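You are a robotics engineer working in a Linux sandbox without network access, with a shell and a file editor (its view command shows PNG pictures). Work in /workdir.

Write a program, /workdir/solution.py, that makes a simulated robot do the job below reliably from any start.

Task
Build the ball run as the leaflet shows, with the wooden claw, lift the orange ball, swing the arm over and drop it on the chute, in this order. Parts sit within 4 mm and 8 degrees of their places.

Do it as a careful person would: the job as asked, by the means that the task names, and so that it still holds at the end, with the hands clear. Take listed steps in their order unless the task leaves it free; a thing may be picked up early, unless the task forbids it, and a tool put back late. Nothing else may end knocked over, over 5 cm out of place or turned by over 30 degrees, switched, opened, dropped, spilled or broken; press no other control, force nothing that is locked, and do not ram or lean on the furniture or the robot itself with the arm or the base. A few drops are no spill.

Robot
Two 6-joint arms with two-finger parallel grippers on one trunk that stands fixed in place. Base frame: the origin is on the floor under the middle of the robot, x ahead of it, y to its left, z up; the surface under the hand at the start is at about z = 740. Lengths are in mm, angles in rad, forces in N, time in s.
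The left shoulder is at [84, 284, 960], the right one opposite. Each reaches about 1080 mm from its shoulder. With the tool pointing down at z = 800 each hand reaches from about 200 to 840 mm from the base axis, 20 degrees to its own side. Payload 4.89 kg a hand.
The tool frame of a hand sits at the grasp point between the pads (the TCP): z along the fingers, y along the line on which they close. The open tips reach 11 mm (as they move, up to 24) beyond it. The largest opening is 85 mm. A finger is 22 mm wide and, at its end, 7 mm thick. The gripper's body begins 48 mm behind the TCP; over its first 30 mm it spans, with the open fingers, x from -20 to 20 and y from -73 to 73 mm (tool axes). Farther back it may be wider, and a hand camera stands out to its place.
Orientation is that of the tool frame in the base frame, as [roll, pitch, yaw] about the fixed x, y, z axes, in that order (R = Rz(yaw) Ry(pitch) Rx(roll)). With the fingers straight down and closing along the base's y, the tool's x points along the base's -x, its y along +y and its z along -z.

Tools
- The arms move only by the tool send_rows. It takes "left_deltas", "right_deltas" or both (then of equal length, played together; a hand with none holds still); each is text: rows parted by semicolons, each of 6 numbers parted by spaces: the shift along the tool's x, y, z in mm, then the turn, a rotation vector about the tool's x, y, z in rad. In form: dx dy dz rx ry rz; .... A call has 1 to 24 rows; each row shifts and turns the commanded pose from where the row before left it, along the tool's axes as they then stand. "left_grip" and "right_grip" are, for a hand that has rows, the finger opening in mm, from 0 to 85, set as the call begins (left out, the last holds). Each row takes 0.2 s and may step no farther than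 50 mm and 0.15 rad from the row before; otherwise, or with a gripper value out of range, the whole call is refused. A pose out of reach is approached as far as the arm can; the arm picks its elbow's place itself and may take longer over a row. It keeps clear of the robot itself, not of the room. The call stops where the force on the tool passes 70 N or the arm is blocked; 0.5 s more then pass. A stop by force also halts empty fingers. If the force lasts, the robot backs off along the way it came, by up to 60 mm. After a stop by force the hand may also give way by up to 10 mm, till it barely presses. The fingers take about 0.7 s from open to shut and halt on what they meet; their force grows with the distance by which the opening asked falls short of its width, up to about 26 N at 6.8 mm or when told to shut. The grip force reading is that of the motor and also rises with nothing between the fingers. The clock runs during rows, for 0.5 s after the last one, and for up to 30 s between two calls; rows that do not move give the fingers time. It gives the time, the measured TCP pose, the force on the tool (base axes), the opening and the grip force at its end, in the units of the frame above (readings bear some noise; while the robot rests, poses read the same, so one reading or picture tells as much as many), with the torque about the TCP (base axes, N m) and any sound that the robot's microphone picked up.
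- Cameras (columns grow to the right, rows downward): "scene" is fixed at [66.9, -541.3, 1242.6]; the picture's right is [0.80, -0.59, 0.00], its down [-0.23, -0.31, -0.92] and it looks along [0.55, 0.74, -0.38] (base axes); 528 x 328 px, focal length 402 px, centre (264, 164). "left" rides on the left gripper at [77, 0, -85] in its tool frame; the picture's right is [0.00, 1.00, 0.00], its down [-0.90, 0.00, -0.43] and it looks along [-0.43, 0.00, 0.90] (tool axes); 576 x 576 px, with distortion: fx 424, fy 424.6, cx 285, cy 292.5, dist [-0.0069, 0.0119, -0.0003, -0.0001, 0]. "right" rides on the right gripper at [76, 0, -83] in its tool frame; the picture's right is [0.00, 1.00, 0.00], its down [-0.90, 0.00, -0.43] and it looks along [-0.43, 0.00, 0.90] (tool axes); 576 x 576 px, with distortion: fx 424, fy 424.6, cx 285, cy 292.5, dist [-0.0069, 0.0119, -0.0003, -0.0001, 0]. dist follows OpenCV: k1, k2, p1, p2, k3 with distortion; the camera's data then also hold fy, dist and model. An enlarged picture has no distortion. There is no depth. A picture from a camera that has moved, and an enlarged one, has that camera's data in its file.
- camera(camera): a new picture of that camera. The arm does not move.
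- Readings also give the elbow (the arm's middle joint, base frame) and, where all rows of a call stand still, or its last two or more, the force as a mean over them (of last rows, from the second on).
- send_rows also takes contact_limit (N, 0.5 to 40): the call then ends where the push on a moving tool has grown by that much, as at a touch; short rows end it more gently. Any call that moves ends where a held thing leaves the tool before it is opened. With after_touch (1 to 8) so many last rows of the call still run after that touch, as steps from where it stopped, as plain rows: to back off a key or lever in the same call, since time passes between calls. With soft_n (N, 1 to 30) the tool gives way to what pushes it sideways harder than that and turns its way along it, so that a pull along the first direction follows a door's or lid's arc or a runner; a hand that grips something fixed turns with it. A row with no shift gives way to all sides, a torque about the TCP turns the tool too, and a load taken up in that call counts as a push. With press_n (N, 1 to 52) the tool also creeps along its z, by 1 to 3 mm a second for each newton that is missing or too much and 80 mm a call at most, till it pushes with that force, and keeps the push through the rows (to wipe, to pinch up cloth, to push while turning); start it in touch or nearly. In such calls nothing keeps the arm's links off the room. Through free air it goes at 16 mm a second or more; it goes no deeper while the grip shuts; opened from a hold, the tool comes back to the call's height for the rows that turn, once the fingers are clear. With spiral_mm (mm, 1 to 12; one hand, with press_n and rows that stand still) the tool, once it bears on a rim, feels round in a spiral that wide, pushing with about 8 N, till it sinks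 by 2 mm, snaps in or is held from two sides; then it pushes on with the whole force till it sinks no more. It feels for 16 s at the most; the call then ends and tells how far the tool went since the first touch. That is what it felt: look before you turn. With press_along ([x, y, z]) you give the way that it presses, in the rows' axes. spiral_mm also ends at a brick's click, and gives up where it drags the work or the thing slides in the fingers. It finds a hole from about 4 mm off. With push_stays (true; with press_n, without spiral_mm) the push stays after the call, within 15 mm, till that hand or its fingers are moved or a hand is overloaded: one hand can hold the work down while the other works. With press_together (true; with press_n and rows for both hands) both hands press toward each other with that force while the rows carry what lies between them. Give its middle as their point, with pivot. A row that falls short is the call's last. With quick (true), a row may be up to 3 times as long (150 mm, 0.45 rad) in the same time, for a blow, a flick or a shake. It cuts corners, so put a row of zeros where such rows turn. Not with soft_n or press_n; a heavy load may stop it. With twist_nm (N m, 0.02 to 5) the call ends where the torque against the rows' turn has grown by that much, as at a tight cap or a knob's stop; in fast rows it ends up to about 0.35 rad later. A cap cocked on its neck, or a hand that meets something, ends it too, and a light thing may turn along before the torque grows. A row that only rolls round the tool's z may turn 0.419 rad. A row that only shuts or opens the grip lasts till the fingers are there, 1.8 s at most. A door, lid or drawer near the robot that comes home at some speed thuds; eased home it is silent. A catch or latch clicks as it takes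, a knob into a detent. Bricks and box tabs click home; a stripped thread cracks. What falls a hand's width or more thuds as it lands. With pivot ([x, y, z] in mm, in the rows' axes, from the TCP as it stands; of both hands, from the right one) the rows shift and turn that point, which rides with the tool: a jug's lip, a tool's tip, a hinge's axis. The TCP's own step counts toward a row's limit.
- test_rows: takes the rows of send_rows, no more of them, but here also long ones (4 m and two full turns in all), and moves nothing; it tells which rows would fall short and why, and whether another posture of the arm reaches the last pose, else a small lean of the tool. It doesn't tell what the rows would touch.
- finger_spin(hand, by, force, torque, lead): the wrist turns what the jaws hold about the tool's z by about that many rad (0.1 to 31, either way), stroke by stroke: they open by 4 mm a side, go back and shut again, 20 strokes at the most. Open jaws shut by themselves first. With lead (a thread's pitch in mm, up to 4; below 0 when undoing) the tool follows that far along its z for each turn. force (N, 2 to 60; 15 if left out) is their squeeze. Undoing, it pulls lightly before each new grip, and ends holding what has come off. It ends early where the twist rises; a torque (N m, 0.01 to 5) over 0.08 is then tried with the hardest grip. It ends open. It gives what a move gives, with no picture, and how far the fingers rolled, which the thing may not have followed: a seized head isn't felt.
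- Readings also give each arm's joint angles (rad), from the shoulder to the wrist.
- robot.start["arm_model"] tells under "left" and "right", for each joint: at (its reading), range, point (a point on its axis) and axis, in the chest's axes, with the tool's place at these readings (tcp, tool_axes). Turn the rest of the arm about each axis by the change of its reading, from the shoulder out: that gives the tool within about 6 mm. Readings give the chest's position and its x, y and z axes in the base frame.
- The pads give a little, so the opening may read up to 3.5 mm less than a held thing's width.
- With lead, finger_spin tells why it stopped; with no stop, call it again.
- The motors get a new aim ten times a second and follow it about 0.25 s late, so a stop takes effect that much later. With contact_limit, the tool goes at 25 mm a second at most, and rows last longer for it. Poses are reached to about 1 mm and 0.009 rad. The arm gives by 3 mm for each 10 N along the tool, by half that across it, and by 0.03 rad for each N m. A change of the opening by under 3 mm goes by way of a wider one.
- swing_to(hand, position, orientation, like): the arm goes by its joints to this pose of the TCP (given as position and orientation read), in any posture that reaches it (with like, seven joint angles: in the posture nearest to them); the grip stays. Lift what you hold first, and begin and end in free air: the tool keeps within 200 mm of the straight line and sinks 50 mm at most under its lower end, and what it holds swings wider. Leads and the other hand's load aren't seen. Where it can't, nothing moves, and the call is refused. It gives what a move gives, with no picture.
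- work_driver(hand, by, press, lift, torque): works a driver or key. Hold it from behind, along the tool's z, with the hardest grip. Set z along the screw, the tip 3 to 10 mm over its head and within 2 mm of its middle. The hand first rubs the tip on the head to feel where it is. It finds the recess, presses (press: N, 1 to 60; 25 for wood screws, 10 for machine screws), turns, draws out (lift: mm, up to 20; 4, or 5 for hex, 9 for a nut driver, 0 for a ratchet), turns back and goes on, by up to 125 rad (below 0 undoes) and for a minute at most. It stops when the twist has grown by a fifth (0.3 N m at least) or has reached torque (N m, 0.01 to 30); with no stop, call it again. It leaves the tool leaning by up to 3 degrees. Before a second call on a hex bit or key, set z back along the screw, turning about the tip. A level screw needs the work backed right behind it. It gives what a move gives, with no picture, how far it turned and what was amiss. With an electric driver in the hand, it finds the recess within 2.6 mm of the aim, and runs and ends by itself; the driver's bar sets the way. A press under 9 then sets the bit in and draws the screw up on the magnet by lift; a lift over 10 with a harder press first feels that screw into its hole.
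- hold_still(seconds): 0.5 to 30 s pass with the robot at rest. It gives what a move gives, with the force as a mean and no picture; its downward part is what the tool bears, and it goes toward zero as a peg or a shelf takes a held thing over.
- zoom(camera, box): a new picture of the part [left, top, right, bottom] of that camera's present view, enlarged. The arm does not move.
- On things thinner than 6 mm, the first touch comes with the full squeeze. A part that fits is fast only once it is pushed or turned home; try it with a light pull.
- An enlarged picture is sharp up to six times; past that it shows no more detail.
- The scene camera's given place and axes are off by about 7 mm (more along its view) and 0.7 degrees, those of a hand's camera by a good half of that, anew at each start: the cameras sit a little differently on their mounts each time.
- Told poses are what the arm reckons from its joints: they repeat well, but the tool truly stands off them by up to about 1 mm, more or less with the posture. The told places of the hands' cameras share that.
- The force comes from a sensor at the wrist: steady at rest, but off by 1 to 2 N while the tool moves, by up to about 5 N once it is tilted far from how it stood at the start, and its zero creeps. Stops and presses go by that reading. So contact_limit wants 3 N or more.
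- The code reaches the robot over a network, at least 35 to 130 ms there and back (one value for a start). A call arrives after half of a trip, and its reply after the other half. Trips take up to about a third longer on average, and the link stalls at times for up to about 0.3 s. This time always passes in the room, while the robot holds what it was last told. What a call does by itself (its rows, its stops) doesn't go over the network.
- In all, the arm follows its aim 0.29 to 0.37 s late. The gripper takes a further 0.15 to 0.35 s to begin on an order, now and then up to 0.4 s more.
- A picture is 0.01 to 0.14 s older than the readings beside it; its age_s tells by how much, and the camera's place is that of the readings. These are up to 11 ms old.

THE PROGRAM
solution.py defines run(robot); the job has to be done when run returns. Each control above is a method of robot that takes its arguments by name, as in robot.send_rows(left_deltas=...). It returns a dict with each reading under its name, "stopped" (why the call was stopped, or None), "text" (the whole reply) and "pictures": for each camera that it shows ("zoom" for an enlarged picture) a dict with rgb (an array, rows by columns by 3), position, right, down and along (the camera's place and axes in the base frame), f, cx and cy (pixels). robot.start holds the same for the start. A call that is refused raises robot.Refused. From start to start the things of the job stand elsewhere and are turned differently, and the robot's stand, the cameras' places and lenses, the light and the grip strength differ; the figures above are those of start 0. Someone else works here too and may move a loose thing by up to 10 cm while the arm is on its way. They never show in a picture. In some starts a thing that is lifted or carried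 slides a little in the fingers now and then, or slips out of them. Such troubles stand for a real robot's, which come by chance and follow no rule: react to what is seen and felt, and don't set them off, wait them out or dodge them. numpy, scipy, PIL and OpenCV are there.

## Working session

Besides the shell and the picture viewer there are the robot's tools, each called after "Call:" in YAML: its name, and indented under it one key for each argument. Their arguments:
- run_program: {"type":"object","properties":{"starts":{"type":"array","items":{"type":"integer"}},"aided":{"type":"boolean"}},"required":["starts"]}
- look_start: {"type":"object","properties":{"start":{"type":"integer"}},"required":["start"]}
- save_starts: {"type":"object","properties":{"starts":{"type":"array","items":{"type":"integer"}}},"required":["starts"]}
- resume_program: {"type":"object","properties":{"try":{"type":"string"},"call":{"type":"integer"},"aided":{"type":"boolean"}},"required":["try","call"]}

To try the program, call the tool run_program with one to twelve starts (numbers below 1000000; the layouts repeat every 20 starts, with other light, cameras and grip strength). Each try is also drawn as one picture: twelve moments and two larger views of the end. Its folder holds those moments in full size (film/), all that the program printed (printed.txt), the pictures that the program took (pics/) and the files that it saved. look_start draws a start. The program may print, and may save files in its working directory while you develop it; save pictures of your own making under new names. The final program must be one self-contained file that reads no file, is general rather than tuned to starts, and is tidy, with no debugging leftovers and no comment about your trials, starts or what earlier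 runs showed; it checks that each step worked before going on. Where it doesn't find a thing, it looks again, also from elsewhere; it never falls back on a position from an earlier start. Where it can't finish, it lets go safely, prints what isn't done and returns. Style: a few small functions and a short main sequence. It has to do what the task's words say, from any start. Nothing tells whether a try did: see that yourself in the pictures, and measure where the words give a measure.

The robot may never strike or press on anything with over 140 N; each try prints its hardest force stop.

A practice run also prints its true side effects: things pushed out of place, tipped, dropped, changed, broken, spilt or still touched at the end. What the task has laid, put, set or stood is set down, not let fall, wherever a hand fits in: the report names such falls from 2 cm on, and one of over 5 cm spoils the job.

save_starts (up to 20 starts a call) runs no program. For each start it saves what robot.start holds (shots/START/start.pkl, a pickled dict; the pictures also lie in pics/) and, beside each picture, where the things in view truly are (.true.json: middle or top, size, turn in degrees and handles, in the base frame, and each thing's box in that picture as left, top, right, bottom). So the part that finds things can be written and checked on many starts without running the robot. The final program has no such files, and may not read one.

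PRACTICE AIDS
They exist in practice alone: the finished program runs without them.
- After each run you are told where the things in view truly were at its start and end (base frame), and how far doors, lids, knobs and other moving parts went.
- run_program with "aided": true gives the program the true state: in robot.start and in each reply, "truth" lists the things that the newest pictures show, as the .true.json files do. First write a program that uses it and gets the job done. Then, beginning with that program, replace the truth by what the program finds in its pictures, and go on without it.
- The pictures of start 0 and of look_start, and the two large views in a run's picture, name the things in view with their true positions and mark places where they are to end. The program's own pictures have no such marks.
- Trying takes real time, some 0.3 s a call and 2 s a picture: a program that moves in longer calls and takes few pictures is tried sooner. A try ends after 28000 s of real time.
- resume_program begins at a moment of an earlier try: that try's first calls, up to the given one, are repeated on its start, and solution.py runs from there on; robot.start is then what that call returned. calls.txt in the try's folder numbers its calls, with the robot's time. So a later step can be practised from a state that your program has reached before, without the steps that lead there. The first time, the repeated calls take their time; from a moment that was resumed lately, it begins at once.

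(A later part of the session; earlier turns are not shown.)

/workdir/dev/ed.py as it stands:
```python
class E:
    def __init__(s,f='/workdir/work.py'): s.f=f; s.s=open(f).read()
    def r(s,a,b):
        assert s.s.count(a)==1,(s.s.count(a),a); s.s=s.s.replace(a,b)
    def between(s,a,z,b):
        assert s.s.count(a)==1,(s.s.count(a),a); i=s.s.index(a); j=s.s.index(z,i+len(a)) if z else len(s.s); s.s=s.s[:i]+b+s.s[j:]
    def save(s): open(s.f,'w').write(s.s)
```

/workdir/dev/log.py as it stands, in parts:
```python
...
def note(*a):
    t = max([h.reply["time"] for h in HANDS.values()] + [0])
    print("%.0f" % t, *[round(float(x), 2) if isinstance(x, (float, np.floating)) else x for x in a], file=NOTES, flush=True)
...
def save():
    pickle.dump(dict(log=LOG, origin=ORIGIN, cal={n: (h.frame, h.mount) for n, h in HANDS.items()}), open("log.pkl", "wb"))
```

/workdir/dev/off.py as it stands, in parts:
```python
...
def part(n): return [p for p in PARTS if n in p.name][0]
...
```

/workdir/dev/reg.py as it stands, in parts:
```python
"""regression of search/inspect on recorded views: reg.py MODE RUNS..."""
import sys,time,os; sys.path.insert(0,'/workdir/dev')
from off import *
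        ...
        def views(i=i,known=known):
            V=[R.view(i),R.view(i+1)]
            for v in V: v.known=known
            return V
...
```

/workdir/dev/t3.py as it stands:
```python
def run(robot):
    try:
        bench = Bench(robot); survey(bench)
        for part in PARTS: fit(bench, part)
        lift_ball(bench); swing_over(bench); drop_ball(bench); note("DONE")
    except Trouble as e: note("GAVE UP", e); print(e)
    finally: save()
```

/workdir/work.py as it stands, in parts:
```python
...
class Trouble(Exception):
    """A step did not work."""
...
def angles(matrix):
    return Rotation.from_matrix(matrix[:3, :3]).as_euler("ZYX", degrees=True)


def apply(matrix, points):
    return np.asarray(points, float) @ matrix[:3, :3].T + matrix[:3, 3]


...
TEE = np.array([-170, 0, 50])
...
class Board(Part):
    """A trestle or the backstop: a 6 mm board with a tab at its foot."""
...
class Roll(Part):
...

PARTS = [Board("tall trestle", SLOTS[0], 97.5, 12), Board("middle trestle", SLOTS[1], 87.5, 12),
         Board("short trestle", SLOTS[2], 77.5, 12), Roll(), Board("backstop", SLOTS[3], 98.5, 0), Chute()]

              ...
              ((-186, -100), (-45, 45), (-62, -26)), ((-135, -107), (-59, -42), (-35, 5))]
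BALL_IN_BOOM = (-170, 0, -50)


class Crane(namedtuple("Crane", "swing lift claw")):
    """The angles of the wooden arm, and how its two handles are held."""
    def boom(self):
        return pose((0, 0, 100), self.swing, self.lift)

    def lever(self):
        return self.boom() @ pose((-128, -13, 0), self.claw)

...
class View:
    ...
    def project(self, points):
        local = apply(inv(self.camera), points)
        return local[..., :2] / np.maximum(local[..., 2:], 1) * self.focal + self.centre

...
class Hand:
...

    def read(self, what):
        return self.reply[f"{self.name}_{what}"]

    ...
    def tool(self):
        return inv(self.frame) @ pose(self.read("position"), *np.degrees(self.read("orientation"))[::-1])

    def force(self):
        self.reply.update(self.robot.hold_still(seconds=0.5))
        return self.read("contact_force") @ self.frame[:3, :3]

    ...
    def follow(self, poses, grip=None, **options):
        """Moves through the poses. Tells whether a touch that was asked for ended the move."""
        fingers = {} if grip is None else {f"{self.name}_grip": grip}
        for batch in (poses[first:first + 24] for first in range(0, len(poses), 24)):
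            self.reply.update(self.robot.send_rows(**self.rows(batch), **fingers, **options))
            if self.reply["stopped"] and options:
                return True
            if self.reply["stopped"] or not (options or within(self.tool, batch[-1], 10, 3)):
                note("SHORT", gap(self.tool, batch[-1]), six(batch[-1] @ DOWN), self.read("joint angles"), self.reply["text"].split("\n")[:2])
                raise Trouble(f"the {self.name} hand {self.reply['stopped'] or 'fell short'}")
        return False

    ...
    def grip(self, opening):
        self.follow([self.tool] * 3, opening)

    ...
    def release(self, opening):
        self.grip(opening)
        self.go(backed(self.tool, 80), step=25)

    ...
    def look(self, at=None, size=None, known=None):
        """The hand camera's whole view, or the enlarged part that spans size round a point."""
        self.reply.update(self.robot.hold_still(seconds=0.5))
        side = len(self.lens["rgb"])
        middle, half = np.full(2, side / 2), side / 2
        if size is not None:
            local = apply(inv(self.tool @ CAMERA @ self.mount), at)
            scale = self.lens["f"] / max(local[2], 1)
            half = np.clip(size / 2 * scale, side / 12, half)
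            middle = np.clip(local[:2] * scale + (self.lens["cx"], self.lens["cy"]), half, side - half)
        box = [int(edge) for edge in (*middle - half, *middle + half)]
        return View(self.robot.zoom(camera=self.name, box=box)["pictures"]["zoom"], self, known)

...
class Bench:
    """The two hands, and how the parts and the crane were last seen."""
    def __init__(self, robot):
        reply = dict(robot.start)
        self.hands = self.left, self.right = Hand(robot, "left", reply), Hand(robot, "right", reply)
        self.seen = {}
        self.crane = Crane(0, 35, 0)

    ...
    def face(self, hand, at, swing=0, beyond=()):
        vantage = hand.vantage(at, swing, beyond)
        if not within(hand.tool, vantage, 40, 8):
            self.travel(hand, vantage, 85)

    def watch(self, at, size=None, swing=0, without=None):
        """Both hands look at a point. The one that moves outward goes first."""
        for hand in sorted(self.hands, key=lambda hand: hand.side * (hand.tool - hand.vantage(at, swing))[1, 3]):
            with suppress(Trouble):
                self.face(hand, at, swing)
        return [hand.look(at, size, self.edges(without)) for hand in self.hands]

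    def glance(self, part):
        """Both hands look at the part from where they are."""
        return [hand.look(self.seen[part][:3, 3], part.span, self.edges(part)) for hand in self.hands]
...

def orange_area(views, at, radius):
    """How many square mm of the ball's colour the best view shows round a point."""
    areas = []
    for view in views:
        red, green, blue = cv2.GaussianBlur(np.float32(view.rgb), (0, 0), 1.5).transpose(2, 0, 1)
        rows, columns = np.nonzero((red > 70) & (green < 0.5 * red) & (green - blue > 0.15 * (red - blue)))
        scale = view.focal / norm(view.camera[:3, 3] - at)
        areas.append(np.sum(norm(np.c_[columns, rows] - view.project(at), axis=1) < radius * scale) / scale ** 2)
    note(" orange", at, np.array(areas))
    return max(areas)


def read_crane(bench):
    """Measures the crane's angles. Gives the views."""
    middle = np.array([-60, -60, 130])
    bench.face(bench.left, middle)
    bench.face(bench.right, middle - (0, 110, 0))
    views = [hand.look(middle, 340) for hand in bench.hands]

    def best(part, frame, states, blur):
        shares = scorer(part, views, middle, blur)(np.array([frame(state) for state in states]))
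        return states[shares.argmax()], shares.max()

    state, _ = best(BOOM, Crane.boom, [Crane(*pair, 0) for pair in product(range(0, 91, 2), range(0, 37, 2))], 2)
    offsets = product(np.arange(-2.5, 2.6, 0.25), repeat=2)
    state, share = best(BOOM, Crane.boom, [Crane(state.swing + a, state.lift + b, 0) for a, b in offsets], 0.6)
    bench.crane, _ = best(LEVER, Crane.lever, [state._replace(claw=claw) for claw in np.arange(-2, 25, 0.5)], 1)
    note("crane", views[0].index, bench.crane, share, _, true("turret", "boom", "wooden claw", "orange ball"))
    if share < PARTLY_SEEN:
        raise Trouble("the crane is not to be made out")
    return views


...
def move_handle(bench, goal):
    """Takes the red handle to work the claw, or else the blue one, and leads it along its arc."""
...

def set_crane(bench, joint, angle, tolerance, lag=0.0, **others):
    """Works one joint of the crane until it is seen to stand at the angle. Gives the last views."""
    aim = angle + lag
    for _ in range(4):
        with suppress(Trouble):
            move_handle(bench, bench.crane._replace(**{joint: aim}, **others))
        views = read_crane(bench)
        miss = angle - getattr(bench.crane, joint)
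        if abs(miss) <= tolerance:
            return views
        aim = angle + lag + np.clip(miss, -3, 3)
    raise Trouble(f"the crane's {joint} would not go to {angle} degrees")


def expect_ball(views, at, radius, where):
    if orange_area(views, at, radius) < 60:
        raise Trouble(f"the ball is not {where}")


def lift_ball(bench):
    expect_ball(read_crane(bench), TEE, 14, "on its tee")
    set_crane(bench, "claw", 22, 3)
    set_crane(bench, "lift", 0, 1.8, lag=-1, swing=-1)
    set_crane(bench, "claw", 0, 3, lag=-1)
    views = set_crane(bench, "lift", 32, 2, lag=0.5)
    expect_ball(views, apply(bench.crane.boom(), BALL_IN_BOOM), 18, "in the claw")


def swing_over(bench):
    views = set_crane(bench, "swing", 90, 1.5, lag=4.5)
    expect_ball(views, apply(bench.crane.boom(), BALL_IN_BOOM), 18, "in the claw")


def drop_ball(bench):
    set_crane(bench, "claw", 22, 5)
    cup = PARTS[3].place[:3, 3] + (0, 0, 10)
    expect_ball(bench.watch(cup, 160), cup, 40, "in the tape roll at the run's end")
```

```bash
cd /workdir; cat > /tmp/e.py <<'E'
import sys; sys.path.insert(0,'/workdir/dev')
from ed import E
e=E()
e.r("self.crane = Crane(0, 35, 0)","self.crane = Crane(0, 34, 0)")
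e.between("def orange_area(","def read_crane(",'''def expect_ball(bench, at, radius, where):
    """Makes sure that a camera sees enough of the ball's colour round a point."""
    for hand in bench.hands:
        view = hand.look(at, 200)
        red, green, blue = cv2.GaussianBlur(np.float32(view.rgb), (0, 0), 2).transpose(2, 0, 1)
        rows, columns = np.nonzero((red > 70) & (green < 0.5 * red) & (green - blue > 0.15 * (red - blue)))
        scale = view.focal / norm(view.camera[:3, 3] - at)
        area = np.sum(norm(np.c_[columns, rows] - view.project(at), axis=1) < radius * scale) / scale ** 2
        note(" orange", view.index, where, area)
        if area > 60:
            return
    raise Trouble(f"the ball is not {where}")


''')
e.r('''"""Measures the crane's angles. Gives the views."""''','''"""Measures the crane's angles."""''')
e.r('''        raise Trouble("the crane is not to be made out")
    return views
''','''        raise Trouble("the crane is not to be made out")
''')
e.between("def set_crane(",None,'''def set_crane(bench, joint, angle, tolerance, lag=0.0, **others):
    """Works one joint of the crane until it is seen to stand at the angle. Each new try allows for the last miss."""
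    for attempt in range(5):
        miss = angle - getattr(bench.crane, joint)
        if abs(miss) <= tolerance:
            return
        aim = angle + lag + (np.clip(miss, -3, 3) if attempt else 0)
        with suppress(Trouble):
            move_handle(bench, bench.crane._replace(**{joint: aim}, **others))
        read_crane(bench)
    raise Trouble(f"the crane's {joint} would not go to {angle} degrees")


def lift_ball(bench):
    read_crane(bench)
    expect_ball(bench, TEE, 14, "on its tee")
    set_crane(bench, "claw", 22, 3)
    set_crane(bench, "lift", 0, 1.8, lag=-1, swing=-1)
    set_crane(bench, "claw", 0, 3, lag=-1)
    set_crane(bench, "lift", 32, 2, lag=0.5)
    expect_ball(bench, bench.crane.ball(), 18, "in the claw")


def swing_over(bench):
    set_crane(bench, "swing", 90, 1.5, lag=4.5)
    set_crane(bench, "lift", 31, 3, swing=92)
    expect_ball(bench, bench.crane.ball(), 18, "in the claw")


def drop_ball(bench):
    set_crane(bench, "claw", 22, 5)
    cup = ROLL.place[:3, 3] + (0, 0, 10)
    bench.face_both(cup)
    expect_ball(bench, cup, 40, "in the tape roll at the run's end")


# ---------------------------------------------------------------- the job

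def let_go(bench):
    """Opens both hands, and draws back one that is still down among the parts."""
    for hand in bench.hands:
        with suppress(Trouble):
            if hand.tool[2, 3] < 220:
                hand.release(min(hand.read("opening") + 14, 85))
            hand.grip(85)


def run(robot):
    bench = Bench(robot)
    steps = {"find the kit": survey,
             **{f"fit the {part.name}": partial(fit, part=part) for part in PARTS},
             "lift the ball with the claw": lift_ball,
             "swing the arm over": swing_over,
             "drop the ball on the chute": drop_ball}
    for done, step in enumerate(steps.values()):
        try:
            step(bench)
        except Trouble as trouble:
            let_go(bench)
            print(f"Stopped: {trouble}. Not done: {', '.join(list(steps)[done:])}.")
            return
    print("The ball run is built, and the ball has rolled down the chute into the tape roll.")
''')
e.r("BALL_IN_BOOM = (-170, 0, -50)\n","")
e.r('''    def lever(self):''','''    def ball(self):
        return apply(self.boom(), (-170, 0, -50))

    def lever(self):''')
e.r('''PARTS = [Board("tall''','''ROLL = Roll()
PARTS = [Board("tall''')
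e.r("12), Roll(), Board","12), ROLL, Board")
e.r('''    def watch(self, at, size=None, swing=0, without=None):
        """Both hands look at a point. The one that moves outward goes first."""
''','''    def face_both(self, at, swing=0):
        """Both hands turn to a point. The one that moves outward goes first."""
''')
e.r('''                self.face(hand, at, swing)
        return [''','''                self.face(hand, at, swing)

    def watch(self, at, size, swing=0, without=None):
        self.face_both(at, swing)
        return [''')
e.r('''    def read(self, what):''','''    def call(self, control, **arguments):
        try:
            return getattr(self.robot, control)(**arguments)
        except self.robot.Refused as refusal:
            raise Trouble(f"the robot refused a call ({refusal})") from refusal

    def rest(self):
        self.reply.update(self.call("hold_still", seconds=0.5))

    def read(self, what):''')
e.s=e.s.replace("self.reply.update(self.robot.hold_still(seconds=0.5))","self.rest()")
e.r("self.robot.send_rows(**","self.call(\"send_rows\", **")
e.r("self.robot.zoom(camera","self.call(\"zoom\", camera")
e.save()
open('/workdir/dev/t3.py','w').write('''_run = run
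def run(robot):
    try: _run(robot)
    finally: save()
''')
E
python3 /tmp/e.py; python3 -c "import work"; cat work.py dev/log.py dev/t3.py > solution.py
```

```text
(no output)
```

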